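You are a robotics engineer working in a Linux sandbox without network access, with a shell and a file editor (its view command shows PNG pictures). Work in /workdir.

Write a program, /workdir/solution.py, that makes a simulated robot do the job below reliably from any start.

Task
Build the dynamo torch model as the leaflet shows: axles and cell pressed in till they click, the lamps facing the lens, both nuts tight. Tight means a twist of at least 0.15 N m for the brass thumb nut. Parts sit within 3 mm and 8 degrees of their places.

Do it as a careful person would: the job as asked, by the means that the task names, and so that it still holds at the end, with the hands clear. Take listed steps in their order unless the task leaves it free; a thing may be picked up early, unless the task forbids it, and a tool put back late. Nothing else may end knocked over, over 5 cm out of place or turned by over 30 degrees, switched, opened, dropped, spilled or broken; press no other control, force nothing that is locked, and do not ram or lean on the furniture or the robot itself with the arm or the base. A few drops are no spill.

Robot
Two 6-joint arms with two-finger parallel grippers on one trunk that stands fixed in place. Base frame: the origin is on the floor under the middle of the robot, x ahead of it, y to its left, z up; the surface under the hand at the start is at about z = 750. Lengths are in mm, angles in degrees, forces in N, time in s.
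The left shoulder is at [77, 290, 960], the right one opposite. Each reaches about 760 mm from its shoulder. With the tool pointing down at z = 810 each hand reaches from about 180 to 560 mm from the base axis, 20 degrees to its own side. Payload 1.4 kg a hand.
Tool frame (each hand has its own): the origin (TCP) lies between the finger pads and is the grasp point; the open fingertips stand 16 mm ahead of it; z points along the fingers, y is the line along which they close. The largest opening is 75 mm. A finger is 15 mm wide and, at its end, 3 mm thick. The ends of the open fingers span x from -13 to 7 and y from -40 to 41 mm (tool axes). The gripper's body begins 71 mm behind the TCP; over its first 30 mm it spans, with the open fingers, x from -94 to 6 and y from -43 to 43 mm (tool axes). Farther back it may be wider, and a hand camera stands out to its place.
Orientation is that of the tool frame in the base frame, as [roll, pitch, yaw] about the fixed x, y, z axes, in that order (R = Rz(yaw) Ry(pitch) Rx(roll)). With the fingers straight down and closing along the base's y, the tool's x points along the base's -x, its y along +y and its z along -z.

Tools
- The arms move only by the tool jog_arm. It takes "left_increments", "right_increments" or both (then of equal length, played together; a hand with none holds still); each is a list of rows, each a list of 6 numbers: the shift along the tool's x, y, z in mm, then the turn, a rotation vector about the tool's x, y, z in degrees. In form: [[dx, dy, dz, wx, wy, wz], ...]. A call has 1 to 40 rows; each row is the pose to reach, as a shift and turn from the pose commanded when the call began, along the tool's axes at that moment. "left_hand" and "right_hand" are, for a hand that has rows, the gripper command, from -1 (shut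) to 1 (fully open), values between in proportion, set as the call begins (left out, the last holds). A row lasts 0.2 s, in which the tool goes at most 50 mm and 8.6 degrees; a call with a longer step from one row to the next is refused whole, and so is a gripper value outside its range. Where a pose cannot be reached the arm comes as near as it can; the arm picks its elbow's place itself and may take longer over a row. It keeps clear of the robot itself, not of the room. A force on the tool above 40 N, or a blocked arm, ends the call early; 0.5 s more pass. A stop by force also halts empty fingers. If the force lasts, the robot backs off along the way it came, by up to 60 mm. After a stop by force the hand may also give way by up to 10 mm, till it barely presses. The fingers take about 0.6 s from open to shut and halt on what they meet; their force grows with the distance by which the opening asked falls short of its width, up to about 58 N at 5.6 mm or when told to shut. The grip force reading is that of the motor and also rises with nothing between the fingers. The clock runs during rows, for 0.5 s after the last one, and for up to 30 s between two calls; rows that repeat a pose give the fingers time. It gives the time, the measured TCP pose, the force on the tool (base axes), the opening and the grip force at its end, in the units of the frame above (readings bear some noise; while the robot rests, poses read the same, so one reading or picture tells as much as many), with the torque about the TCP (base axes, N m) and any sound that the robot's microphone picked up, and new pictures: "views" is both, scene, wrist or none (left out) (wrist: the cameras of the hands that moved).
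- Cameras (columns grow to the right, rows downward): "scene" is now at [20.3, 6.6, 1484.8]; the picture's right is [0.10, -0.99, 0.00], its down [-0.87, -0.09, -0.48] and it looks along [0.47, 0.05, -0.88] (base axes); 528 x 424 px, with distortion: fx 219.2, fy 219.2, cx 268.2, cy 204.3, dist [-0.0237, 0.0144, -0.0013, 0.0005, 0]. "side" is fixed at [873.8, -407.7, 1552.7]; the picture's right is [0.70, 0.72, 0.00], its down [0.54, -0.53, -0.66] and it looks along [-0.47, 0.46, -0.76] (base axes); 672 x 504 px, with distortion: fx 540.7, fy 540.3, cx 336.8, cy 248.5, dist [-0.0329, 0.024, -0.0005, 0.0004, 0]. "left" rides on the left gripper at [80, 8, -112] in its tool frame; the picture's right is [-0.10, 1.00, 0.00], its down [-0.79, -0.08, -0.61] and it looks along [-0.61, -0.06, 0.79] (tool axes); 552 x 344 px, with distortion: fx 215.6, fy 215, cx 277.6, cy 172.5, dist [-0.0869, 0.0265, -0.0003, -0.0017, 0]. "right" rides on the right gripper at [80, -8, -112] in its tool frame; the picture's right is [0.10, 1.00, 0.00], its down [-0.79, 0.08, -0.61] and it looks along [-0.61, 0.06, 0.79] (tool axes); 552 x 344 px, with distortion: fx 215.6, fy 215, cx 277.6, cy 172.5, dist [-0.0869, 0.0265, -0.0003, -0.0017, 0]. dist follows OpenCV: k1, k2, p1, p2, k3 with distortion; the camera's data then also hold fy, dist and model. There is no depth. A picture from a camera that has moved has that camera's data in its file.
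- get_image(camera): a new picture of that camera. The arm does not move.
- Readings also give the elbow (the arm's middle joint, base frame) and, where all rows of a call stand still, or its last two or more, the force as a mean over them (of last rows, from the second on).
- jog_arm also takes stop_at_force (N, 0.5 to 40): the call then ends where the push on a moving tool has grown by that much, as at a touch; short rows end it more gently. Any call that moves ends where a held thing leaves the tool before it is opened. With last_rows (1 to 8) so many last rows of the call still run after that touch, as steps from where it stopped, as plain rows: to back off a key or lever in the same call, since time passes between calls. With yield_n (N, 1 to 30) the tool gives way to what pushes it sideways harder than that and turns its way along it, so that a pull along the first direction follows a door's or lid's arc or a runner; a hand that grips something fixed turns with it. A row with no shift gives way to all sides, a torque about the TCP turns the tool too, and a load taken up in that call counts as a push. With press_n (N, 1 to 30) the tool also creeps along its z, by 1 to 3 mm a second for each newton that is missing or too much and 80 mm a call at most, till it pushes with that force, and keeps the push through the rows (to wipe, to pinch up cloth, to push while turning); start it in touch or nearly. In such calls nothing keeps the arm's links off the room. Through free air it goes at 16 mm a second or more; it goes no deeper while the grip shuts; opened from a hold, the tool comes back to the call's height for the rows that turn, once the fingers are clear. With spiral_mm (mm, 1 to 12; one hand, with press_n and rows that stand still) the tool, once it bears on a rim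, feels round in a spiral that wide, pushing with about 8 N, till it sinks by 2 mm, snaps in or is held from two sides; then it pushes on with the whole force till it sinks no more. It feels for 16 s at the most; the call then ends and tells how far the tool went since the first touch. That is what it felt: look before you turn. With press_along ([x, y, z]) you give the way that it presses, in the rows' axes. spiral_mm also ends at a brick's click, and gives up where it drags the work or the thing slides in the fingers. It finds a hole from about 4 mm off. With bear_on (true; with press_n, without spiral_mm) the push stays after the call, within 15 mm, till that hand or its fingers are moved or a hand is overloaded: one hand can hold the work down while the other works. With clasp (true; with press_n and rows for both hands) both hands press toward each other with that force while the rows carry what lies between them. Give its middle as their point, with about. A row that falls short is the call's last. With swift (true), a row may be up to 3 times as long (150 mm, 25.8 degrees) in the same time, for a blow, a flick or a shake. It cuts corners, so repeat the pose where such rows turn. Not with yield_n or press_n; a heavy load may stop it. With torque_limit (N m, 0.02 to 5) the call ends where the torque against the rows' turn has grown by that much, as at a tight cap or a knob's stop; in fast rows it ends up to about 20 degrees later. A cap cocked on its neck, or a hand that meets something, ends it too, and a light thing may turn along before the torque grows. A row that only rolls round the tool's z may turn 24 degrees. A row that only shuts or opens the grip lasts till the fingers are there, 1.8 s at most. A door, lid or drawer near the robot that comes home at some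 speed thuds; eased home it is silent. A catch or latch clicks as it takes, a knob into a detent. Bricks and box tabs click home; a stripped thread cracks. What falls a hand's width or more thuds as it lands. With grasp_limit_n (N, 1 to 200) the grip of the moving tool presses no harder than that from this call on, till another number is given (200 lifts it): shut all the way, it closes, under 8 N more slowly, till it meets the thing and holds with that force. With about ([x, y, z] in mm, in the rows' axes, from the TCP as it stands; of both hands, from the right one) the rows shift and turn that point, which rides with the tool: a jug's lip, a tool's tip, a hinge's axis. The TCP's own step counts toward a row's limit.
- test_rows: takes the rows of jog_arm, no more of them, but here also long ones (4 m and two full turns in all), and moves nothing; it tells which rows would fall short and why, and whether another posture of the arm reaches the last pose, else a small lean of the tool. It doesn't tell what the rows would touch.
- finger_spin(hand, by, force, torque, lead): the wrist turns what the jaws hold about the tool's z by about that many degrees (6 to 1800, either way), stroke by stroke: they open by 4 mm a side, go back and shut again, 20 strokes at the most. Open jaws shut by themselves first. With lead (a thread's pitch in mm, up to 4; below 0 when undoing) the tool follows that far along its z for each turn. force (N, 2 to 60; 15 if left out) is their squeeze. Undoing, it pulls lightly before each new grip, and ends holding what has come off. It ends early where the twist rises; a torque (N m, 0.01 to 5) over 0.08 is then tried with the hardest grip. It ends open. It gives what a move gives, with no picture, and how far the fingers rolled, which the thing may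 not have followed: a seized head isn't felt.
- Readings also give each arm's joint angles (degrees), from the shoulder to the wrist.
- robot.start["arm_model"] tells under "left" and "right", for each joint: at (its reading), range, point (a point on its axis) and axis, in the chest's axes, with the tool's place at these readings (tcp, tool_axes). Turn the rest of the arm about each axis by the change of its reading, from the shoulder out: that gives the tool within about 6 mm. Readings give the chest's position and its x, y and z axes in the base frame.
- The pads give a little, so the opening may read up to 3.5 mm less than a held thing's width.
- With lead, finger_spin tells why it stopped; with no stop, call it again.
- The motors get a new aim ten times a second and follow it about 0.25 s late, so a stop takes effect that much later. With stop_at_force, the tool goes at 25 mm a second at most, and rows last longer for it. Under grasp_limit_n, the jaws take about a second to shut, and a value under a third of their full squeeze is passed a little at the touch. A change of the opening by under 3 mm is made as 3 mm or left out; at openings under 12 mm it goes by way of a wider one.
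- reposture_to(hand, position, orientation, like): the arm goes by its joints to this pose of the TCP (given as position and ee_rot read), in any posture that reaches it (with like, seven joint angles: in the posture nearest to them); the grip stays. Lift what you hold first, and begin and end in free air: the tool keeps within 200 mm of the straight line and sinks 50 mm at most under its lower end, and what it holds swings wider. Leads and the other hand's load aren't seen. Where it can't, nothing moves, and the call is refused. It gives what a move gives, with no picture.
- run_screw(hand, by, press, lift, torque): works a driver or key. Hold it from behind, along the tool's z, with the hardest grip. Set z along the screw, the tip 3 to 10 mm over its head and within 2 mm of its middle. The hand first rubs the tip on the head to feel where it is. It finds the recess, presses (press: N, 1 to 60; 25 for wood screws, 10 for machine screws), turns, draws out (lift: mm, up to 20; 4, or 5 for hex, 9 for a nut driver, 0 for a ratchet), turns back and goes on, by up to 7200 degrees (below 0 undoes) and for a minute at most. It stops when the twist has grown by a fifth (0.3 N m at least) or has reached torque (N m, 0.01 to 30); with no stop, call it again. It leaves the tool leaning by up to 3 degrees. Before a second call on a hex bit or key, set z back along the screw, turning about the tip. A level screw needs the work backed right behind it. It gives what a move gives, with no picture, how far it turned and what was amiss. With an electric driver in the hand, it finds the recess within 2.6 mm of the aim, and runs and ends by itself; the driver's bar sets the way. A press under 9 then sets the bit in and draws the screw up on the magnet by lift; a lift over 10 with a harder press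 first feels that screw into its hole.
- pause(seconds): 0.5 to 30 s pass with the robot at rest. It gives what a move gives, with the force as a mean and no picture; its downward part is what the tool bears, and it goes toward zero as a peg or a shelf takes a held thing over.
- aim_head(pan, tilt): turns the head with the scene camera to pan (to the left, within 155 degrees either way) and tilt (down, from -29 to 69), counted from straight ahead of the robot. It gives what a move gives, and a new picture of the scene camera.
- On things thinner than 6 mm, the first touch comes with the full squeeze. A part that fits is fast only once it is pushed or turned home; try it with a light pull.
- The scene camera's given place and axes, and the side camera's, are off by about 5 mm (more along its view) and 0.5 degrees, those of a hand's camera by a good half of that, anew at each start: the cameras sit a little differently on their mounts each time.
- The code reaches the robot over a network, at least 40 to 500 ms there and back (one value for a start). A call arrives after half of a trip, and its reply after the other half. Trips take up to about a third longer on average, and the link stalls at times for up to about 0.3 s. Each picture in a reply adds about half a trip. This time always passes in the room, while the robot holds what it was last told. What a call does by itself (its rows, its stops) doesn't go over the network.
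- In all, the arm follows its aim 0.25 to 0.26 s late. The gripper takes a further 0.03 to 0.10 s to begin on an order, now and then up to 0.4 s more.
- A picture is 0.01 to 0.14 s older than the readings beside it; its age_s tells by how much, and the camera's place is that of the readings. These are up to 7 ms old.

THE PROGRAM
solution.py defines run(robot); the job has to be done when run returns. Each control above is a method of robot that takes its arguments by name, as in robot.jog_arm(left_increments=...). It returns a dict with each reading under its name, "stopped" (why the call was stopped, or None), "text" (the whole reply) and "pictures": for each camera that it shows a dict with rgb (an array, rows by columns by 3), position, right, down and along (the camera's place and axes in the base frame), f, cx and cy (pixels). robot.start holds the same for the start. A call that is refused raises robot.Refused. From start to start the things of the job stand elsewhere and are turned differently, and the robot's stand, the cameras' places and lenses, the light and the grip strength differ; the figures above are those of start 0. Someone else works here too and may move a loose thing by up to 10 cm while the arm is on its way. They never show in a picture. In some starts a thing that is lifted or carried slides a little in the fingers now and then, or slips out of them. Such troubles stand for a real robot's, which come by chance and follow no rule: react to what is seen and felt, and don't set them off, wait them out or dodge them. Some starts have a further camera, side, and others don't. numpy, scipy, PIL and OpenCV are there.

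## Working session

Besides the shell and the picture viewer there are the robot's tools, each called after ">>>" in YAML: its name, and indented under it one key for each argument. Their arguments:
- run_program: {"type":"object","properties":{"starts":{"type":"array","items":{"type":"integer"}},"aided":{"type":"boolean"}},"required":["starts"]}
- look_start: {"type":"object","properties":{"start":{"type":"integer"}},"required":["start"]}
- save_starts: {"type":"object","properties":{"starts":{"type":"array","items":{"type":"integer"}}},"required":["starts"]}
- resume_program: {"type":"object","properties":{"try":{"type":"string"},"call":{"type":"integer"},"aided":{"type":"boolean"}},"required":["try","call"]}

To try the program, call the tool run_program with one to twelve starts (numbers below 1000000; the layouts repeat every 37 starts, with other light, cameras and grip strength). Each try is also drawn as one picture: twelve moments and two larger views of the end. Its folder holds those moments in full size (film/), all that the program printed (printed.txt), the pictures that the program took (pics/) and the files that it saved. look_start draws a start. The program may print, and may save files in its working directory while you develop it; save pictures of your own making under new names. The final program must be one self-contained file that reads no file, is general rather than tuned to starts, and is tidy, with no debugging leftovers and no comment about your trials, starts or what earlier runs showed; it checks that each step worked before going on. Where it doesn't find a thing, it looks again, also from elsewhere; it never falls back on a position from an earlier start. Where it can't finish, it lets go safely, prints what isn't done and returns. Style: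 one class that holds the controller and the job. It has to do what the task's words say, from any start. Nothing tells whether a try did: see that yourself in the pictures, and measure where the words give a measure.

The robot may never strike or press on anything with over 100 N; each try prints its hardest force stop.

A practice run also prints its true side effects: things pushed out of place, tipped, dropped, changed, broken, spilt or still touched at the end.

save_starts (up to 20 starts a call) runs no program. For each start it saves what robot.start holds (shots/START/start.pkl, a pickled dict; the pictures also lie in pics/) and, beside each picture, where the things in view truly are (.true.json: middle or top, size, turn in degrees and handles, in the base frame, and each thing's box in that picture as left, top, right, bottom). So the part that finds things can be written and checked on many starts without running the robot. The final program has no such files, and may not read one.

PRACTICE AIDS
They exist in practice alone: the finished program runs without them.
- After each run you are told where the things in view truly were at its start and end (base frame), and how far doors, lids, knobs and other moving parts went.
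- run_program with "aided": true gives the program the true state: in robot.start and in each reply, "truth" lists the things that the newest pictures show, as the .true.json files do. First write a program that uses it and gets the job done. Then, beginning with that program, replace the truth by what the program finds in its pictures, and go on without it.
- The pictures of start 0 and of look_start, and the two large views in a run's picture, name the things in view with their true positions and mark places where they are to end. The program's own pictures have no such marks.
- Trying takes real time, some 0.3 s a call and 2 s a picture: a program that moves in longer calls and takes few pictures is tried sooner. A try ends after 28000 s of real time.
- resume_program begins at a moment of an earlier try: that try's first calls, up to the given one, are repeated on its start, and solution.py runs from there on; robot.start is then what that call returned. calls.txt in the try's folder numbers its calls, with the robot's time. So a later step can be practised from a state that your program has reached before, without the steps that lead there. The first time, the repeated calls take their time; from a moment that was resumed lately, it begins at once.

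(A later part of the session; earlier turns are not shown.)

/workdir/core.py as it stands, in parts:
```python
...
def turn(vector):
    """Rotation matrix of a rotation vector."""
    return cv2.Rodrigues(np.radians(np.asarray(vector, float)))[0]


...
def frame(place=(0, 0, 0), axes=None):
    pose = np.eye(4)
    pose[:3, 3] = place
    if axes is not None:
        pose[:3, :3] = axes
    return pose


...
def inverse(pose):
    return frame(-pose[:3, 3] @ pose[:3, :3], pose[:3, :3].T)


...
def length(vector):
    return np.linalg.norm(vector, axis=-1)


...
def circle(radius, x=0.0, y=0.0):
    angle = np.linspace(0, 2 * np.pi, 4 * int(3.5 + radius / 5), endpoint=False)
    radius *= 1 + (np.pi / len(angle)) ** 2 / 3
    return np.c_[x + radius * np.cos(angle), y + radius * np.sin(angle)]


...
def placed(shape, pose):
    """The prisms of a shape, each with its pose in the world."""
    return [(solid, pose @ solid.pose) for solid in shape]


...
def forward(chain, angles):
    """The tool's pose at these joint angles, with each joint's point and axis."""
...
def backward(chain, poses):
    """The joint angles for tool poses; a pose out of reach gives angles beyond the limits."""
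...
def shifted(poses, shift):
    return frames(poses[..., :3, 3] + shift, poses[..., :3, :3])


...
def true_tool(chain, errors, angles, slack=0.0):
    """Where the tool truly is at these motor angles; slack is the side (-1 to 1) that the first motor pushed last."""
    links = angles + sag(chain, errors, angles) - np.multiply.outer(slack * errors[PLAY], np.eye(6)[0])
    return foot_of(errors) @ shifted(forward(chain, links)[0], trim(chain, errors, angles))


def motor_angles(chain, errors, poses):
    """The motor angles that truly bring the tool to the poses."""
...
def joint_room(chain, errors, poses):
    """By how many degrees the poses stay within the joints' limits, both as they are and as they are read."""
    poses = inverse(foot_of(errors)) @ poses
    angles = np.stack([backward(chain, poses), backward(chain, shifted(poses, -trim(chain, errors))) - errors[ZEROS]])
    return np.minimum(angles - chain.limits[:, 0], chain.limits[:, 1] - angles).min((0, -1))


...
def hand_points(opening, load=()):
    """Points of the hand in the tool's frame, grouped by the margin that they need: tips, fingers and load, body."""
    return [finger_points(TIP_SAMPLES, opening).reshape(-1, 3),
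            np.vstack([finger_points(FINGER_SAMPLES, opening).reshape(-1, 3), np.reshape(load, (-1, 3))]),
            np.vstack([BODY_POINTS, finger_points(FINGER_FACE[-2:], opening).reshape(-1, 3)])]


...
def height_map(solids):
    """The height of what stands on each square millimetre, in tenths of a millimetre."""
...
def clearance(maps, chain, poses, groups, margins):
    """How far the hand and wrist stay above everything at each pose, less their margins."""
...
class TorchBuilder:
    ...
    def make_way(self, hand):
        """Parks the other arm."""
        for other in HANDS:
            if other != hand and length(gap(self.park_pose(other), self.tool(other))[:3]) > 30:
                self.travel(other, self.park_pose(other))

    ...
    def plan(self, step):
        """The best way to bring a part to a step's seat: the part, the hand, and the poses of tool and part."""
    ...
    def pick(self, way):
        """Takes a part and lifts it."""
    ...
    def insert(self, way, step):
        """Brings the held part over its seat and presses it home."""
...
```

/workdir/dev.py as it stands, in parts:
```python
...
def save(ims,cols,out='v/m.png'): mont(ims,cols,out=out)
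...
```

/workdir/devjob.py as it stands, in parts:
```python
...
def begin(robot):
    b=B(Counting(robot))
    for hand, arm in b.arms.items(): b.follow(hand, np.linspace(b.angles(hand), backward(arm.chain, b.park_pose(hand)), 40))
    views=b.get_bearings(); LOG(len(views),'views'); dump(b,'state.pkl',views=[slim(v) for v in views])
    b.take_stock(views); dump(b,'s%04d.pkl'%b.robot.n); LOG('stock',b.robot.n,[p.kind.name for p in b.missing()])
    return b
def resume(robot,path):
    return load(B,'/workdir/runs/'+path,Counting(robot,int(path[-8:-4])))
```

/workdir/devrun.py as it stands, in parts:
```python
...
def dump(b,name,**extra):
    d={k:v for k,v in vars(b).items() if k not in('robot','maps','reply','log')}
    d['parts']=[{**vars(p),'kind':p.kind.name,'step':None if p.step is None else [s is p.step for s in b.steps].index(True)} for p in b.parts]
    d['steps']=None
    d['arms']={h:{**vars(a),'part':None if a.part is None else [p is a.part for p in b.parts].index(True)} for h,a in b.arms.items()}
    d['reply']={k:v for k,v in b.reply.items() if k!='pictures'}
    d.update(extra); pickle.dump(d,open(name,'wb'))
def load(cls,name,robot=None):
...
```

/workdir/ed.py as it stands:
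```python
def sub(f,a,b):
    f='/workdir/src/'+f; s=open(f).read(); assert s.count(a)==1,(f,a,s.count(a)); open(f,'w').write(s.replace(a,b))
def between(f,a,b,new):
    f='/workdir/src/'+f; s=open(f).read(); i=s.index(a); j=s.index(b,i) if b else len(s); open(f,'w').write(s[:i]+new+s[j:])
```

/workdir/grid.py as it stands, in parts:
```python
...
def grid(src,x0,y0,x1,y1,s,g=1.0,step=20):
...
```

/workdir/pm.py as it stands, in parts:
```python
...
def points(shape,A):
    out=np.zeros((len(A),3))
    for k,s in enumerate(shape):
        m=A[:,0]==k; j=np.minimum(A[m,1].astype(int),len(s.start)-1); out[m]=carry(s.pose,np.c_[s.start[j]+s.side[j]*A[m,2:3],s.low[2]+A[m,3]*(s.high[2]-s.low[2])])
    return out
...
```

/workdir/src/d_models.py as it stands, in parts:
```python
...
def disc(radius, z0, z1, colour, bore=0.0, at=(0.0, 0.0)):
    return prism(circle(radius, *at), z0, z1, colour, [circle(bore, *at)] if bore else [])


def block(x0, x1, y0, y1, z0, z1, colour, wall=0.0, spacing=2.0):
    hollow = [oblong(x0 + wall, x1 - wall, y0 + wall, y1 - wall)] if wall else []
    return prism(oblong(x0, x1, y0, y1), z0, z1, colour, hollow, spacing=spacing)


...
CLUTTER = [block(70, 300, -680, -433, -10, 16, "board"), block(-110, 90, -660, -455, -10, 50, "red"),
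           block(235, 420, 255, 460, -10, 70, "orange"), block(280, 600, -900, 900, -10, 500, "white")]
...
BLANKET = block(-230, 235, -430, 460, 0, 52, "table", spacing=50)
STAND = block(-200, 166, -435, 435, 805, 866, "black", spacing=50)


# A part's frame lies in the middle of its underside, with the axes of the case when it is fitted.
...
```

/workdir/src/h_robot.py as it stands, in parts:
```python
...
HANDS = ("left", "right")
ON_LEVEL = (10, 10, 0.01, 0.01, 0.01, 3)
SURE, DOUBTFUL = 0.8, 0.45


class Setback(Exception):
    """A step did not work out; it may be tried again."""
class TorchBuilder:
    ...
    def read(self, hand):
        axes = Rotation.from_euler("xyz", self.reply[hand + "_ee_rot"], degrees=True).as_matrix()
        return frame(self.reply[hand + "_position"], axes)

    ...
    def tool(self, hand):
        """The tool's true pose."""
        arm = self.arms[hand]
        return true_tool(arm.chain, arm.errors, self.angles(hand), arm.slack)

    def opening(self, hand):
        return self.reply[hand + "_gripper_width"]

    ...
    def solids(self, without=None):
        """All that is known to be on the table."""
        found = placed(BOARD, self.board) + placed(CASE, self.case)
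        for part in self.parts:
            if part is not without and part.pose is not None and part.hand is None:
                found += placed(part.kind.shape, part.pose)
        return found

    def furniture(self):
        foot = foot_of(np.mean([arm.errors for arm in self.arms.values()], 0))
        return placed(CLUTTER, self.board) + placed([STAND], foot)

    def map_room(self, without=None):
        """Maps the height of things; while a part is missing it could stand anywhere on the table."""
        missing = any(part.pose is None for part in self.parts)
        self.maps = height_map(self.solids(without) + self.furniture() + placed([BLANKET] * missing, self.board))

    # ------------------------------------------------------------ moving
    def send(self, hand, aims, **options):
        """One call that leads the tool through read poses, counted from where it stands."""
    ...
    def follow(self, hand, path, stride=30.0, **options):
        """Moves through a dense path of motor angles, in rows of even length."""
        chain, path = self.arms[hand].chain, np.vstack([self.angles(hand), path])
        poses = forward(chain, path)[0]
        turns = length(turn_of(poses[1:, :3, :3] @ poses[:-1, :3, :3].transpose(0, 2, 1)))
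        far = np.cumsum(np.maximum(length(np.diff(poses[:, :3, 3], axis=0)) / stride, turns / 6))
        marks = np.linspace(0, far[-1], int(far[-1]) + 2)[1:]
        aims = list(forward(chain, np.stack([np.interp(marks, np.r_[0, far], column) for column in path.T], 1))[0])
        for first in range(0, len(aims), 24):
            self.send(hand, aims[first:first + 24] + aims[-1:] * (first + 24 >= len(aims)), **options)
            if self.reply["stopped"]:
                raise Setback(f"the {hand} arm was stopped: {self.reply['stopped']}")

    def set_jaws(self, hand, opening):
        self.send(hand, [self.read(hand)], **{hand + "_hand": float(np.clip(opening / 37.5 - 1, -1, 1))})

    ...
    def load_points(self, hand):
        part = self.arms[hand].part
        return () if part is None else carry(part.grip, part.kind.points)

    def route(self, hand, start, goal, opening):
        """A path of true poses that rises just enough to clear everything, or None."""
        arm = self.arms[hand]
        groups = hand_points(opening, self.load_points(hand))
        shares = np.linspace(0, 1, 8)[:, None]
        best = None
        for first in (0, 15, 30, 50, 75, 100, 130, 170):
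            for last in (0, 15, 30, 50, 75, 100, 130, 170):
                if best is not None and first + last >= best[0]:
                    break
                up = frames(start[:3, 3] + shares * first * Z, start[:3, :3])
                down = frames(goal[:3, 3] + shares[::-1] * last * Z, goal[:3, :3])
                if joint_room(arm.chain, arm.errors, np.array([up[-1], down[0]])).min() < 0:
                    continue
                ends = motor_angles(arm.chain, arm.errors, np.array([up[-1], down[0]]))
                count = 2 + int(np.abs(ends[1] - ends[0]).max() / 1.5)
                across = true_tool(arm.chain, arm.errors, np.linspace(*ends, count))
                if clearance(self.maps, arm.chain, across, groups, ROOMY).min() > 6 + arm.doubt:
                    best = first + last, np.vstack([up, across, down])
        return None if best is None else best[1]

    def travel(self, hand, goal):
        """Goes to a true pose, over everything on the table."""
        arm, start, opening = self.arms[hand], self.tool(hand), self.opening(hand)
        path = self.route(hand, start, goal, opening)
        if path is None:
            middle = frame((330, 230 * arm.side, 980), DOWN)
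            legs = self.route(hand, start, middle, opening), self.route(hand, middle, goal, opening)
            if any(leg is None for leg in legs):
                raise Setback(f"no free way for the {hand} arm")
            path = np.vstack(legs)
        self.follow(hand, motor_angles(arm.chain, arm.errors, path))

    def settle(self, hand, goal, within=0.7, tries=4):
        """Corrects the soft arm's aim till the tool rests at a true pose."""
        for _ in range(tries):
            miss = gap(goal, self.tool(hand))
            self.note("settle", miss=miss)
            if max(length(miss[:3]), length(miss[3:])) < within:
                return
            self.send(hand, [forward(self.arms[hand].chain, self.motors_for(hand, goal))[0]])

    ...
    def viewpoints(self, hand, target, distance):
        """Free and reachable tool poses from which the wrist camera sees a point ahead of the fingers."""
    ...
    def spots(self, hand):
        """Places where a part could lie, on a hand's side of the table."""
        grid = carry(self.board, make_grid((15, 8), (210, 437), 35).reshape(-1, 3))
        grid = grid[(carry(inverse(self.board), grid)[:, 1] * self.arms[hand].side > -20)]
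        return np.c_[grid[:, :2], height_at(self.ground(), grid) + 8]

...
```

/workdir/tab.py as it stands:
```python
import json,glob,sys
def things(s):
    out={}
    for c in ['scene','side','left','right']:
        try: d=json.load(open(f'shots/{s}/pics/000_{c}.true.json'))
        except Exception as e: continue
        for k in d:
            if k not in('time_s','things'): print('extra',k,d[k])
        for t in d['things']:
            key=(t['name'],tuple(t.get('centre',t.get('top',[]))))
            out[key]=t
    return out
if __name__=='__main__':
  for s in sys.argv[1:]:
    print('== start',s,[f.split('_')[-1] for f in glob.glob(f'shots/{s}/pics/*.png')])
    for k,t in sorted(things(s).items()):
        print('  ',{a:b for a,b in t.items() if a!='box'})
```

```bash
cd /workdir; cat > e1.py <<'EOF'
from ed import *
sub('d_models.py','''STAND = block(-200, 166, -435, 435, 805, 866, "black", spacing=50)
''','''STAND = block(-200, 166, -435, 435, 805, 866, "black", spacing=50)
COLUMNS = [disc(radius, 866, 1500, "black", at=(x, y)) for radius, x, y in ((78, 60, -300), (95, 0, 0), (78, 60, 300))]
''')
sub('h_robot.py','''        return placed(CLUTTER, self.board) + placed([STAND], foot)
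''','''        return placed(CLUTTER, self.board) + placed([STAND], foot)
''')
sub('h_robot.py','''        self.maps = height_map(self.solids(without) + self.furniture() + placed([BLANKET] * missing, self.board))
''','''        self.maps = height_map(self.solids(without) + self.furniture() + placed(COLUMNS, np.eye(4))
                               + placed([BLANKET] * missing, self.board))
''')
between('h_robot.py','''        aims = list(forward(chain, np.stack(''','''    def set_jaws''','''        aims = forward(chain, np.stack([np.interp(marks, np.r_[0, far], column) for column in path.T], 1))[0]
        for rows in np.array_split(aims, 1 + len(aims) // 39):
            self.send(hand, [*rows, rows[-1]], **options)
            if self.reply["stopped"]:
                raise Setback(f"the {hand} arm was stopped: {self.reply['stopped']}")
            if length(gap(rows[-1], self.read(hand))[:3]) > 18:
                raise Setback(f"the {hand} arm fell short")

''')
between('h_robot.py','''    def route(''','''    def settle(''','''    def route(self, hand, start, goal, opening):
        """A path of motor angles between true poses that rises just enough to clear everything."""
        arm, groups = self.arms[hand], hand_points(opening, self.load_points(hand))

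        def headroom(angles):
            return clearance(self.maps, arm.chain, true_tool(arm.chain, arm.errors, angles), groups, ROOMY) - arm.doubt

        def exits(pose):
            """The ways straight up from a pose that end in free room, or else the highest one."""
            poses = shifted(pose, np.arange(0, 200, 5.0)[:, None] * Z)
            reachable = np.cumprod(np.r_[True, joint_room(arm.chain, arm.errors, poses[1:]) > 0.5]).sum()
            angles = motor_angles(arm.chain, arm.errors, poses[:reachable])
            room = headroom(angles)
            free = np.flatnonzero(room > 7)[::4]
            return [(angles[:k + 1], room[k]) for k in (free if len(free) else [room.argmax()])]

        def line(*corners):
            return np.vstack([np.linspace(a, b, 2 + int(np.abs(b - a).max() / 1.5)) for a, b in zip(corners, corners[1:])])

        pairs = sorted(((up, down) for up in exits(start) for down in exits(goal)), key=lambda p: len(p[0][0]) + len(p[1][0]))
        for detour in (False, True):
            for (up, first), (down, last) in pairs:
                hubs = [np.r_[end[-1][0], HUB_POSTURE[1:]] for end in (up, down)]
                for between in ([(hubs[0] + hubs[1]) / 2], hubs) if detour else ([],):
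                    across = line(up[-1], *between, down[-1])
                    if headroom(across).min() > max(min(7, first, last) - 1, -6 - arm.doubt):
                        return np.vstack([up, across, down[::-1]])
        raise Setback(f"no free way for the {hand} arm")

    def travel(self, hand, goal):
        """Goes to a true pose, over everything on the table."""
        self.follow(hand, self.route(hand, self.tool(hand), goal, self.opening(hand)))

''')
sub('h_robot.py','''SURE, DOUBTFUL = 0.8, 0.45
''','''SURE, DOUBTFUL = 0.8, 0.45
HUB_POSTURE = np.array([0.0, 5.0, 100.0, 60.0, 90.0, 0.0])
''')
EOF
python e1.py; cat > t51.py <<'EOF'
from t40 import *
b=load(B,'runs/017_start2/state.pkl'); a=b.arms['left']
T,J,_=forward(a.chain,HUB_POSTURE); print(T.round(2),J)
import time
rng=np.random.default_rng(0)
for h in HANDS:
    a=b.arms[h]; P=np.vstack([b.viewpoints(h,s,250) for s in b.spots(h)[::25]]); print(len(P)); fails=0; t=time.time(); L=[]
    for k in range(150):
        p,q=P[rng.integers(len(P),size=2)]
        try: L.append(len(b.route(h,shifted(p,-4*Z),q,75)))
        except Setback as e: fails+=1; print(p[:3,3],q[:3,3])
    print(fails,(time.time()-t)/150,np.percentile(L,[10,50,90]))
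EOF
head -20 t40.py; python t51.py
```

```text
import os; os.environ['OPENBLAS_NUM_THREADS']='1'
from dev import *
exec(open('devrun.py').read())
from tab import things
NAMES={'lever':'toothed lever','coil':'copper coil','white pinion':'short white pinion','flywheel':'model flywheel','sleeve':'spacer sleeve','switch':'red switch block','reflector':'model reflector','lens':'model lens','cover':'clear cover','axle':'steel axle'}
def truth(b,st):
    T=things(st%37); tc=[t for k,t in T.items() if 'case' in k[0]][0]; W=b.case@inverse(flat(*tc['centre'][:2],760,tc['yaw']))
    return [(k[0],carry(W,k[1]),t) for k,t in T.items()]
class B(TorchBuilder):
    def inspect(s,kind,pose,part=None):
        m=carry(pose,kind.middle); return measure(nearest_views(s.views,m,3),kind,pose,near(s.solids(part),m,120),s.ground())
    def note(s,what,**f):
        if what=='holder': s.line+=' %s %.2f'%(f['kind'].name[:2],f['fit'].merit)
        if what=='found':
            F=f['fits']; k=f['kind']
            if not F: s.line+=' %s NONE;'%k.name; return
            m=carry(F[0].pose,k.middle); e=[length(m-p) for n,p,_ in s.T if n==NAMES.get(k.name,k.name)]
            s.line+=' %s %.2f%s%s t%.0f;'%(k.name[:3],F[0].merit,'/%.2f'%F[1].merit if len(F)>1 else '','' if not e or min(e)<3.5 else ' E%.0f'%min(e),np.degrees(np.arccos(np.clip(F[0].pose[2,2],-1,1))))+(' L%.1f;'%F[0].lead if k.marks else '')
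if __name__=='__main__':
  for st in map(int,sys.argv[1:]):
[[ -0.97   0.     0.26 375.02]
 [  0.     1.     0.   300.  ]
 [ -0.26   0.    -0.97 974.03]
 [  0.     0.     0.     1.  ]] [[  60.1   300.    919.1 ]
 [  80.09  300.    960.  ]
 [ 103.1   300.   1223.  ]
 [ 355.31  300.   1217.55]
 [ 412.62  300.   1156.26]
 [ 374.47  300.   1146.03]]
3492
0 0.04676290988922119 [31.9 51.5 97.5]
1993
[218.18 118.44 872.97] [222.75 106.56 856.91]
1 0.04863841374715169 [ 27.   55.  112.2]
```

```bash
cd /workdir; cat > solution.py <<'EOF'
import os; os.environ['OPENBLAS_NUM_THREADS']='1'
exec(open('/workdir/devjob.py').read())
def run(robot):
    b=begin(robot)
    for st in b.steps[:4]:
        way=b.plan(st); b.pick(way); dump(b,'s%04d.pkl'%b.robot.n); b.insert(way,st); dump(b,'s%04d.pkl'%b.robot.n)
EOF
```

```text
(no output)
```

>>> run_program:
  starts: [2]
  aided: true

```text
start 2: the program ran to its end; ended at 472 s after 244 calls; force stops 0; side effects: none; picture: runs/020_start2/film.png
truly, at the start (base frame, mm): torch model case middle [355.0, 195.0, 805.0], turned -90.0 degrees; toothed lever middle [254.0, 465.0, 765.0], turned -153.0 degrees; black pinion middle [367.0, 535.0, 772.0], turned -90.0 degrees; copper coil middle [392.0, 410.0, 766.0], turned -90.0 degrees; model flywheel middle [522.0, 382.0, 766.0], turned 148.0 degrees; short white pinion middle [226.0, 234.0, 767.0], turned 179.0 degrees; yellow gear middle [467.0, 515.0, 769.0], turned -90.0 degrees; red switch block middle [237.0, 84.0, 770.0], turned 71.0 degrees; lamp board middle [251.0, -16.0, 780.0], turned -123.0 degrees; model reflector middle [391.0, -77.0, 778.0], turned 160.0 degrees; model lens middle [337.0, -145.0, 780.0], turned -90.0 degrees; spacer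 sleeve middle [339.0, -59.0, 784.0], turned 63.0 degrees; spacer sleeve middle [452.0, -75.0, 784.0], turned -94.0 degrees; clear cover middle [492.0, 195.0, 776.0], turned -90.0 degrees; steel axle middle [487.0, -20.0, 787.0], turned -90.0 degrees; steel axle middle [487.0, -75.0, 787.0], turned -90.0 degrees
truly, at the end (base frame, mm): torch model case middle [355.0, 195.0, 805.0], turned -90.0 degrees; toothed lever middle [254.0, 465.0, 765.0], turned -153.0 degrees; black pinion middle [367.0, 535.0, 772.0], turned -90.0 degrees; copper coil middle [387.0, 213.0, 792.0], turned 134.0 degrees; model flywheel middle [522.0, 382.0, 766.0], turned 148.0 degrees; short white pinion middle [226.0, 234.0, 767.0], turned 179.0 degrees; yellow gear middle [467.0, 515.0, 769.0], turned -90.0 degrees; red switch block middle [237.0, 84.0, 770.0], turned 71.0 degrees; lamp board middle [251.0, -16.0, 780.0], turned -123.0 degrees; model reflector middle [391.0, -77.0, 778.0], turned 160.0 degrees; model lens middle [337.0, -145.0, 780.0], turned -90.0 degrees; spacer sleeve middle [339.0, -59.0, 784.0], turned 63.0 degrees; spacer sleeve middle [452.0, -75.0, 784.0], turned -94.0 degrees; clear cover middle [492.0, 195.0, 776.0], turned -90.0 degrees; steel axle middle [373.0, 266.0, 805.0], turned 25.0 degrees; steel axle middle [387.0, 213.0, 805.0], turned -30.0 degrees
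```

```bash
cd /workdir; sed -n '/^stock/,$p' runs/020_start2/log.txt | cut -c1-330; ls runs/020_start2 runs/020_start2/dbg
```

```text
stock 149 []
#149 PLAN axle left merit 6.0 w8 pitch 22 -> 22 tcp in part [-4.  0. 44.]
   #153 sight m0.76 [ 2.63  2.31 -0.    0.    0.    0.  ]
    settle [ 1.92  2.41 -0.18 -0.17  0.35  0.21]
    settle [ 1.02 -0.85  1.54  0.16 -0.12 -0.03]
    settle [ 0.41 -0.44  0.65  0.17 -0.12  0.07]
    settle [-0.46 -1.48 -0.73 -0.14 -0.03 -0.05]
    settle [-0.77 -0.83  0.68 -0.14 -0.03 -0.02]
    settle [-0.77 -0.83  0.78 -0.14 -0.03 -0.02]
    settle [ 0.04 -0.56  3.8   0.15 -0.04 -0.02]
   #162 closed 6.7 53.7
   #165 grip 0.84 n13 [-1.94 -0.01 -0.11 -0.01 -1.42  0.  ]
   #165 case 0.83 [-0.09  0.11  0.22  0.01  0.21  0.13]
    settle [-0.59 -0.46 -1.13 -0.26  0.56 -0.12]
    settle [-0.18  0.75 -0.19  0.15  0.11  0.09]
    settle [-0.27 -0.18 -0.29  0.15  0.11 -0.11]
   #169 jog_arm {'press_n': 28, 'spiral_mm': 4} | left joints allow a turn about the tool's z of: [170.0, -80.0] / the left tool went since the first touch: [0.1, 0.1, -5.0] / heard: snap / stopped in row 5 (left hand): it sank and bears again, or is held from two sides; the commanded pose is now the measured one
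   #169 pressed [ 1.2   0.34  1.37 -0.    0.12 -0.26]
   #172 case 0.84 [ 0.12 -0.12 -0.22  0.06  0.02 -0.06]
   #172 verify m1.07 [ 0.02 -0.05  3.41 -0.06  0.05  0.  ]
#172 PLAN axle left merit 5.7 w8 pitch 30 -> 30 tcp in part [-5.  0. 43.]
   #175 sight m0.70 [ 0.07  2.76  0.   -0.    0.   -0.  ]
    settle [ 0.58 -0.46  1.93 -0.24 -0.27  0.19]
    settle [ 0.48 -0.38  2.82 -0.12  0.03  0.14]
    settle [ 1.92 -0.56  2.51 -0.12 -0.33  0.26]
    settle [-1.52  1.69 -3.27  0.29  0.39  0.12]
    settle [-1.53  1.39 -6.77  0.16  0.38 -0.22]
    settle [0.3  1.49 0.56 0.46 0.09 0.13]
    settle [ 0.68 -0.45  1.29 -0.2  -0.16 -0.14]
    settle [ 0.14 -0.59  0.81 -0.12 -0.06 -0.05]
   #186 closed 6.7 54.1
   #189 grip 0.80 n12 [-0.54  0.07 -0.01 -0.02 -0.6   0.01]
   #189 case 0.82 [-0.64  0.74 -0.   -0.    0.05  0.02]
    settle [-2.14  0.18 -3.64  0.42  0.6   0.08]
    settle [ 0.62 -1.88  0.66 -0.03 -0.02 -0.5 ]
    settle [ 1.06 -0.64  1.23 -0.03 -0.12 -0.04]
    settle [ 0.05  0.5   0.44 -0.04 -0.12  0.06]
   #195 jog_arm {'press_n': 28, 'spiral_mm': 4} | left joints allow a turn about the tool's z of: [120.0, -120.0] / the left tool went since the first touch: [-0.5, 0.0, -4.5] / heard: snap / stopped in row 5 (left hand): it sank and bears again, or is held from two sides; the commanded pose is now the measured one
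   #195 pressed [-0.05 -0.71  1.08 -0.12 -0.55 -0.17]
   #198 case 0.83 [-0.14 -0.87  0.34 -0.03 -0.04 -0.2 ]
   #198 verify m0.66 [-0.02 -0.07  1.41 -0.01  0.05  0.  ]
#198 PLAN axle right merit 6.1 w8 pitch 22 -> 22 tcp in part [-4.  0. 44.]
   #202 sight m0.55 [ 0.71  0.2  -0.    0.   -0.   -0.  ]
    settle [-0.23 -0.32 -0.51 -0.02 -0.07  0.04]
    settle [ 0.78 -1.06  1.02 -0.06  0.   -0.1 ]
    settle [ 1.08 -1.24  1.12 -0.01 -0.08 -0.22]
    settle [ 0.35 -1.06  0.23 -0.01 -0.08 -0.38]
    settle [-0.95 -0.16 -0.38 -0.03  0.13  0.04]
   #209 closed 7.0 54.5
   #212 grip 0.86 n11 [-1.53  0.15 -0.1  -0.04 -0.79  0.02]
   #212 case 0.80 [ 1.36 -0.28 -0.14 -0.07 -0.18  0.02]
    settle [-0.88 -1.2  -0.21 -0.06  0.04  0.27]
    settle [-0.54 -0.03  3.17  0.07  0.01  0.36]
    settle [-0.15  0.91  1.65  0.33 -0.07  0.05]
    settle [ 0.46  0.65  0.87  0.2  -0.04 -0.28]
   #218 jog_arm {'press_n': 28, 'spiral_mm': 4} | right joints allow a turn about the tool's z of: [90.0, -150.0] / the right tool went since the first touch: [0.2, 0.1, -6.6] / heard: snap / stopped in row 5 (right hand): it sank and bears again, or is held from two sides; the commanded pose is now the measured one
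   #218 pressed [ 1.46  0.42  0.91 -0.32 -0.26  0.93]
   #221 case 0.80 [ 0.48  0.38  0.34  0.12 -0.03  0.02]
   #221 verify m0.71 [-0.02 -0.03  0.38 -0.49 -0.21 -0.  ]
#221 PLAN coil left merit 5.0 w44 pitch 0 -> 0 tcp in part [  0.   0. -10.]
   #225 sight m1.13 [ 1.24  0.08 -0.   -0.    0.   -0.  ]
    settle [-0.2   0.91  0.23 -0.02  0.15 -0.03]
    settle [-0.81  0.69 -0.04  0.06 -0.06 -0.01]
    settle [ 0.17  1.05  0.62  0.14 -0.13  0.03]
    settle [ 0.26  0.85  0.69  0.14 -0.26  0.03]
    settle [ 0.78 -0.05  0.74 -0.21 -0.34  0.02]
   #232 closed 41.5 53.9
   #235 grip 0.72 n178 [ 0.95 -0.12  0.33  0.08  0.55 -0.  ]
   #235 case 0.78 [-0.56  0.17 -0.62  0.06 -0.21  0.05]
    settle [-1.16 -0.11  0.32 -0.17  0.07  0.15]
    settle [-0.42 -0.29  1.09 -0.17 -0.02  0.16]
    settle [ 0.97  0.53  1.83  0.22 -0.22  0.02]
    settle [ 1.36  0.04  1.48  0.03 -0.42  0.13]
   #241 jog_arm {'press_n': 10.0, 'spiral_mm': 4} | left joints allow a turn about the tool's z of: [50.0, -190.0] / the left tool went since the first touch: [-0.3, -0.2, 0.6]
   #241 pressed [ 0.14 -1.44 -0.52  1.36 -1.32 -0.86]
   #244 case 0.75 [-0.32 -0.65  0.3  -0.07  0.09  0.05]
   #244 verify m1.06 [ 0.11  0.02 -0.03  0.51  0.15  0.  ]
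runs/020_start2:
calls.txt
dbg
film
film.png
log.txt
pics
printed.txt
s0149.pkl
s0163.pkl
s0172.pkl
s0187.pkl
s0198.pkl
s0210.pkl
s0221.pkl
s0233.pkl
s0244.pkl
solution.py
state.pkl

runs/020_start2/dbg:
0130_insp_white_pinion.png
0137_insp_reflector.png
0143_insp_sleeve.png
0149_insp_nut.png
0153_sight_axle.png
0165_grip.png
0172_verify_axle.png
0175_sight_axle.png
0189_grip.png
0198_verify_axle.png
0202_sight_axle.png
0212_grip.png
0221_verify_axle.png
0225_sight_coil.png
0235_grip.png
0244_verify_coil.png
```

View /workdir/runs/020_start2/film.png

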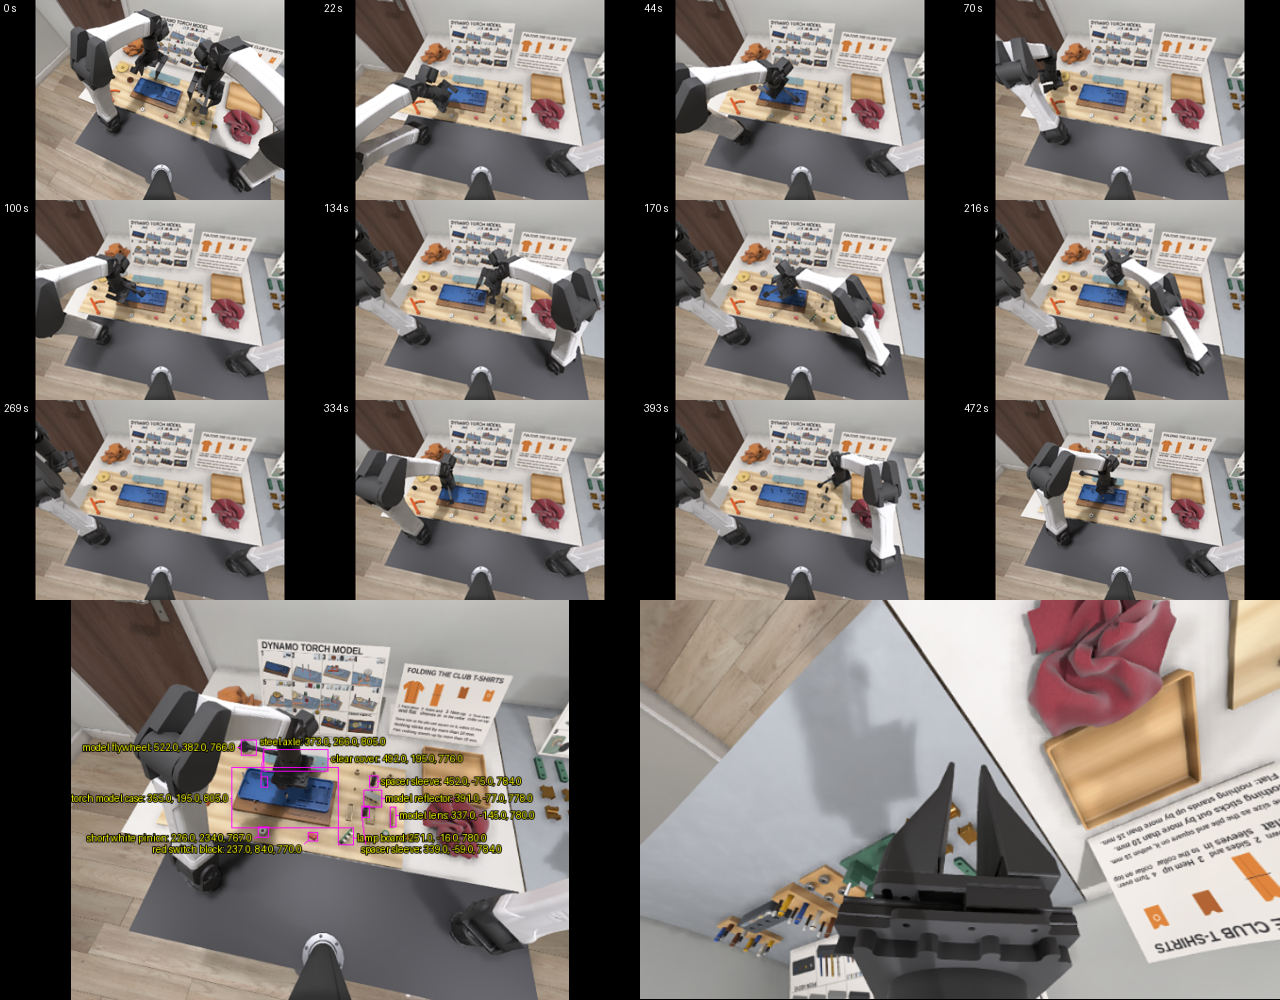

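```bash
cd /workdir
cat > solution.py <<'EOF'
import os; os.environ['OPENBLAS_NUM_THREADS']='1'
exec(open('/workdir/devjob.py').read())
def run(robot):
    b=resume(robot,'020_start2/s0244.pkl'); rng=np.random.default_rng(0); out=[]
    send=b.send; C={h:b.read(h) for h in HANDS}
    def logged(hand,aims,**o):
        steps=inverse(b.read(hand))@np.array(aims); rows=C[hand]@steps; before=b.angles(hand)
        send(hand,aims,**o); C[hand]=rows[-1]
        out.append(dict(h=hand,cmd=backward(b.arms[hand].chain,rows),before=before,after=b.angles(hand),ja=b.reply[hand+'_joint angles'],f=b.reply[hand+'_wrist_force'],tq=b.reply[hand+'_ft_torque'],txt=b.reply['text'] if 'commanded' in b.reply['text'] else ''))
    b.send=logged
    for h in HANDS:
        a=b.arms[h]; b.make_way(h)
        for r,sw,pitch in ((300,0,0),(430,-20,5),(540,-15,30)):
            p=a.chain.points[0]*(1,1,0)+turn(Z*sw*a.side)@(r*X)+890*Z
            b.travel(h,frame(p,turn(Z*sw*a.side)@turn(-Y*pitch)@DOWN)); q0=b.angles(h)
            for k in range(26):
                q=b.angles(h); d=rng.normal(size=6)*rng.choice([0,.1,.2,.4,1.,2.],p=[.1,.15,.2,.25,.2,.1])-0.2*(q-q0)*(k%3==0)
                b.send(h,[forward(a.chain,q+d)[0]]*(1+(k%5==4)*3))
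    pickle.dump(out,open('hyst.pkl','wb'))
EOF
```

```text
(no output)
```

>>> resume_program:
  try: "020_start2"
  call: 244
  aided: true

```text
start 2: the program crashed; ended at 528 s after 54 calls; force stops 0; side effects: none; picture: runs/021_start2/film.png
truly, at the start (base frame, mm): torch model case middle [355.0, 195.0, 805.0], turned -90.0 degrees; toothed lever middle [254.0, 465.0, 765.0], turned -153.0 degrees; black pinion middle [367.0, 535.0, 772.0], turned -90.0 degrees; copper coil middle [392.0, 410.0, 766.0], turned -90.0 degrees; model flywheel middle [522.0, 382.0, 766.0], turned 148.0 degrees; short white pinion middle [226.0, 234.0, 767.0], turned 179.0 degrees; yellow gear middle [467.0, 515.0, 769.0], turned -90.0 degrees; red switch block middle [237.0, 84.0, 770.0], turned 71.0 degrees; lamp board middle [251.0, -16.0, 780.0], turned -123.0 degrees; model reflector middle [391.0, -77.0, 778.0], turned 160.0 degrees; model lens middle [337.0, -145.0, 780.0], turned -90.0 degrees; spacer sleeve middle [339.0, -59.0, 784.0], turned 63.0 degrees; spacer sleeve middle [452.0, -75.0, 784.0], turned -94.0 degrees; clear cover middle [492.0, 195.0, 776.0], turned -90.0 degrees; steel axle middle [487.0, -20.0, 787.0], turned -90.0 degrees; steel axle middle [487.0, -75.0, 787.0], turned -90.0 degrees
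truly, at the end (base frame, mm): torch model case middle [355.0, 195.0, 805.0], turned -90.0 degrees; toothed lever middle [254.0, 465.0, 765.0], turned -153.0 degrees; black pinion middle [367.0, 535.0, 772.0], turned -90.0 degrees; copper coil middle [387.0, 213.0, 792.0], turned 134.0 degrees; model flywheel middle [522.0, 382.0, 766.0], turned 148.0 degrees; short white pinion middle [226.0, 234.0, 767.0], turned 179.0 degrees; yellow gear middle [467.0, 515.0, 769.0], turned -90.0 degrees; red switch block middle [237.0, 84.0, 770.0], turned 71.0 degrees; lamp board middle [251.0, -16.0, 780.0], turned -123.0 degrees; model reflector middle [391.0, -77.0, 778.0], turned 160.0 degrees; model lens middle [337.0, -145.0, 780.0], turned -90.0 degrees; spacer sleeve middle [339.0, -59.0, 784.0], turned 63.0 degrees; spacer sleeve middle [452.0, -75.0, 784.0], turned -94.0 degrees; clear cover middle [492.0, 195.0, 776.0], turned -90.0 degrees; steel axle middle [373.0, 266.0, 805.0], turned 25.0 degrees; steel axle middle [387.0, 213.0, 805.0], turned -30.0 degrees
Traceback (most recent call last):
  File "solution.py", line 15, in run
    b.travel(h,frame(p,turn(Z*sw*a.side)@turn(-Y*pitch)@DOWN)); q0=b.angles(h)
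    ~~~~~~~~^^^^^^^^^^^^^^^^^^^^^^^^^^^^^^^^^^^^^^^^^^^^^^^^^^
  File "/workdir/core.py", line 1321, in travel
    self.follow(hand, self.route(hand, self.tool(hand), goal, self.opening(hand)))
                      ~~~~~~~~~~^^^^^^^^^^^^^^^^^^^^^^^^^^^^^^^^^^^^^^^^^^^^^^^^^
  File "/workdir/core.py", line 1317, in route
    raise Setback(f"no free way for the {hand} arm")
<run_path>.Setback: no free way for the left arm
```

```bash
cd /workdir; python - <<'EOF'
s=open('solution.py').read()
s=s.replace("""            b.travel(h,frame(p,turn(Z*sw*a.side)@turn(-Y*pitch)@DOWN)); q0=b.angles(h)
""","""            try: b.travel(h,frame(p,turn(Z*sw*a.side)@turn(-Y*pitch)@DOWN))
            except Setback as e: LOG(e); continue
            q0=b.angles(h)
""").replace("(540,-15,30)","(510,-25,28)")
open('solution.py','w').write(s)
EOF
cat solution.py | tail -12
```

```text
    b.send=logged
    for h in HANDS:
        a=b.arms[h]; b.make_way(h)
        for r,sw,pitch in ((300,0,0),(430,-20,5),(510,-25,28)):
            p=a.chain.points[0]*(1,1,0)+turn(Z*sw*a.side)@(r*X)+890*Z
            try: b.travel(h,frame(p,turn(Z*sw*a.side)@turn(-Y*pitch)@DOWN))
            except Setback as e: LOG(e); continue
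            q0=b.angles(h)
            for k in range(26):
                q=b.angles(h); d=rng.normal(size=6)*rng.choice([0,.1,.2,.4,1.,2.],p=[.1,.15,.2,.25,.2,.1])-0.2*(q-q0)*(k%3==0)
                b.send(h,[forward(a.chain,q+d)[0]]*(1+(k%5==4)*3))
    pickle.dump(out,open('hyst.pkl','wb'))
```

>>> resume_program:
  try: "020_start2"
  call: 244
  aided: true

```text
start 2: the program ran to its end; ended at 639 s after 163 calls; force stops 0; side effects: none; picture: runs/022_start2/film.png
truly, at the start (base frame, mm): torch model case middle [355.0, 195.0, 805.0], turned -90.0 degrees; toothed lever middle [254.0, 465.0, 765.0], turned -153.0 degrees; black pinion middle [367.0, 535.0, 772.0], turned -90.0 degrees; copper coil middle [392.0, 410.0, 766.0], turned -90.0 degrees; model flywheel middle [522.0, 382.0, 766.0], turned 148.0 degrees; short white pinion middle [226.0, 234.0, 767.0], turned 179.0 degrees; yellow gear middle [467.0, 515.0, 769.0], turned -90.0 degrees; red switch block middle [237.0, 84.0, 770.0], turned 71.0 degrees; lamp board middle [251.0, -16.0, 780.0], turned -123.0 degrees; model reflector middle [391.0, -77.0, 778.0], turned 160.0 degrees; model lens middle [337.0, -145.0, 780.0], turned -90.0 degrees; spacer sleeve middle [339.0, -59.0, 784.0], turned 63.0 degrees; spacer sleeve middle [452.0, -75.0, 784.0], turned -94.0 degrees; clear cover middle [492.0, 195.0, 776.0], turned -90.0 degrees; steel axle middle [487.0, -20.0, 787.0], turned -90.0 degrees; steel axle middle [487.0, -75.0, 787.0], turned -90.0 degrees
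truly, at the end (base frame, mm): torch model case middle [355.0, 195.0, 805.0], turned -90.0 degrees; toothed lever middle [254.0, 465.0, 765.0], turned -153.0 degrees; black pinion middle [367.0, 535.0, 772.0], turned -90.0 degrees; copper coil middle [387.0, 213.0, 792.0], turned 134.0 degrees; model flywheel middle [522.0, 382.0, 766.0], turned 148.0 degrees; short white pinion middle [226.0, 234.0, 767.0], turned 179.0 degrees; yellow gear middle [467.0, 515.0, 769.0], turned -90.0 degrees; red switch block middle [237.0, 84.0, 770.0], turned 71.0 degrees; lamp board middle [251.0, -16.0, 780.0], turned -123.0 degrees; model reflector middle [391.0, -77.0, 778.0], turned 160.0 degrees; model lens middle [337.0, -145.0, 780.0], turned -90.0 degrees; spacer sleeve middle [339.0, -59.0, 784.0], turned 63.0 degrees; spacer sleeve middle [452.0, -75.0, 784.0], turned -94.0 degrees; clear cover middle [492.0, 195.0, 776.0], turned -90.0 degrees; steel axle middle [373.0, 266.0, 805.0], turned 25.0 degrees; steel axle middle [387.0, 213.0, 805.0], turned -30.0 degrees
```

```bash
cd /workdir; cat > t52.py <<'EOF'
from t40 import *
o=pickle.load(open('runs/022_start2/hyst.pkl','rb')); print(len(o),[k for k,x in enumerate(o) if x['txt']])
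import matplotlib; matplotlib.use('Agg'); import matplotlib.pyplot as plt
fig,ax=plt.subplots(2,6,figsize=(18,7))
for i,h in enumerate(HANDS):
    O=[x for x in o if x['h']==h]; cmd=np.array([x['cmd'][-1] for x in O]); q=np.array([x['after'] for x in O]); dq=q-np.array([x['before'] for x in O])
    seg=np.cumsum(np.abs(dq).max(1)>8); e=cmd-q
    for s in np.unique(seg): e[seg==s]-=np.median(e[seg==s],0)
    for j in range(6): ax[i,j].scatter(dq[:,j],e[:,j],c=seg,s=12); ax[i,j].set_xlim(-3,3); ax[i,j].set_ylim(-1,1); ax[i,j].grid(); ax[i,j].set_title(h+' J%d'%(j+1))
    for s in np.unique(seg): print(h,s,np.median((cmd-q)[seg==s],0),q[seg==s][0].round())
plt.tight_layout(); plt.savefig('v/m.png',dpi=75)
EOF
python t52.py
```

```text
163 []Traceback (most recent call last):
  File "/workdir/t52.py", line 3, in <module>
    import matplotlib; matplotlib.use('Agg'); import matplotlib.pyplot as plt
    ^^^^^^^^^^^^^^^^^
ModuleNotFoundError: No module named 'matplotlib'
```

```bash
cd /workdir; cat > plot.py <<'EOF'
import numpy as np,cv2
def scatter(x,y,xl,yl,title='',c=None,W=240,H=200):
    im=np.full((H,W,3),255,np.uint8); f=lambda a,b:(int((a-xl[0])/(xl[1]-xl[0])*W),int(H-(b-yl[0])/(yl[1]-yl[0])*H))
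    cv2.line(im,f(xl[0],0),f(xl[1],0),(190,)*3); cv2.line(im,f(0,yl[0]),f(0,yl[1]),(190,)*3); cv2.rectangle(im,(0,0),(W-1,H-1),(0,0,0))
    for k,(a,b) in enumerate(zip(x,y)): cv2.circle(im,f(np.clip(a,*xl),np.clip(b,*yl)),2,[(200,0,0),(0,140,0),(0,0,220),(160,0,160),(0,140,200)][0 if c is None else int(c[k])%5],-1)
    cv2.putText(im,title,(3,12),0,.4,(0,0,0)); return im
EOF
cat > t52.py <<'EOF'
from t40 import *
from plot import scatter
o=pickle.load(open('runs/022_start2/hyst.pkl','rb')); ims=[]
for i,h in enumerate(HANDS):
    O=[x for x in o if x['h']==h]; cmd=np.array([x['cmd'][-1] for x in O]); q=np.array([x['after'] for x in O]); dq=q-np.array([x['before'] for x in O])
    seg=np.cumsum(np.abs(dq).max(1)>8); e=cmd-q
    for s in np.unique(seg): print(h,s,np.median(e[seg==s],0),q[seg==s][0].round()); e[seg==s]-=np.median(e[seg==s],0)
    for j in range(6): ims.append(scatter(dq[:,j],e[:,j],(-2,2),(-.8,.8),h+' J%d x+-2 y+-.8'%(j+1),seg,200))
save(ims,6)
EOF
python t52.py
```

```text
left 1 [ 0.11  0.15  0.2  -0.11  0.42 -0.05] [  1.  14. 109.  54.  91.   2.]
left 2 [ 0.06  0.33  0.16 -0.06  0.22 -0.21] [22. 36. 75. 59. 92.  3.]
left 3 [ 0.17  0.42  0.22 -0.03  0.24 -0.17] [27. 34. 81. 33. 92.  3.]
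left 4 [ 0.53 -0.3  -0.02  0.08  0.35  0.55] [-43.  13.  84.  79.  93.  -2.]
right 1 [ 0.04  0.   -0.14  0.09 -0.06 -0.16] [ -0.  18. 105.  57.  90.  -3.]
right 2 [ 0.01  0.11 -0.25  0.23 -0.05 -0.08] [21. 41. 68. 65. 90. -3.]
right 3 [ 0.13  0.05 -0.08  0.05 -0.22 -0.03] [25. 38. 75. 37. 89. -3.]
```

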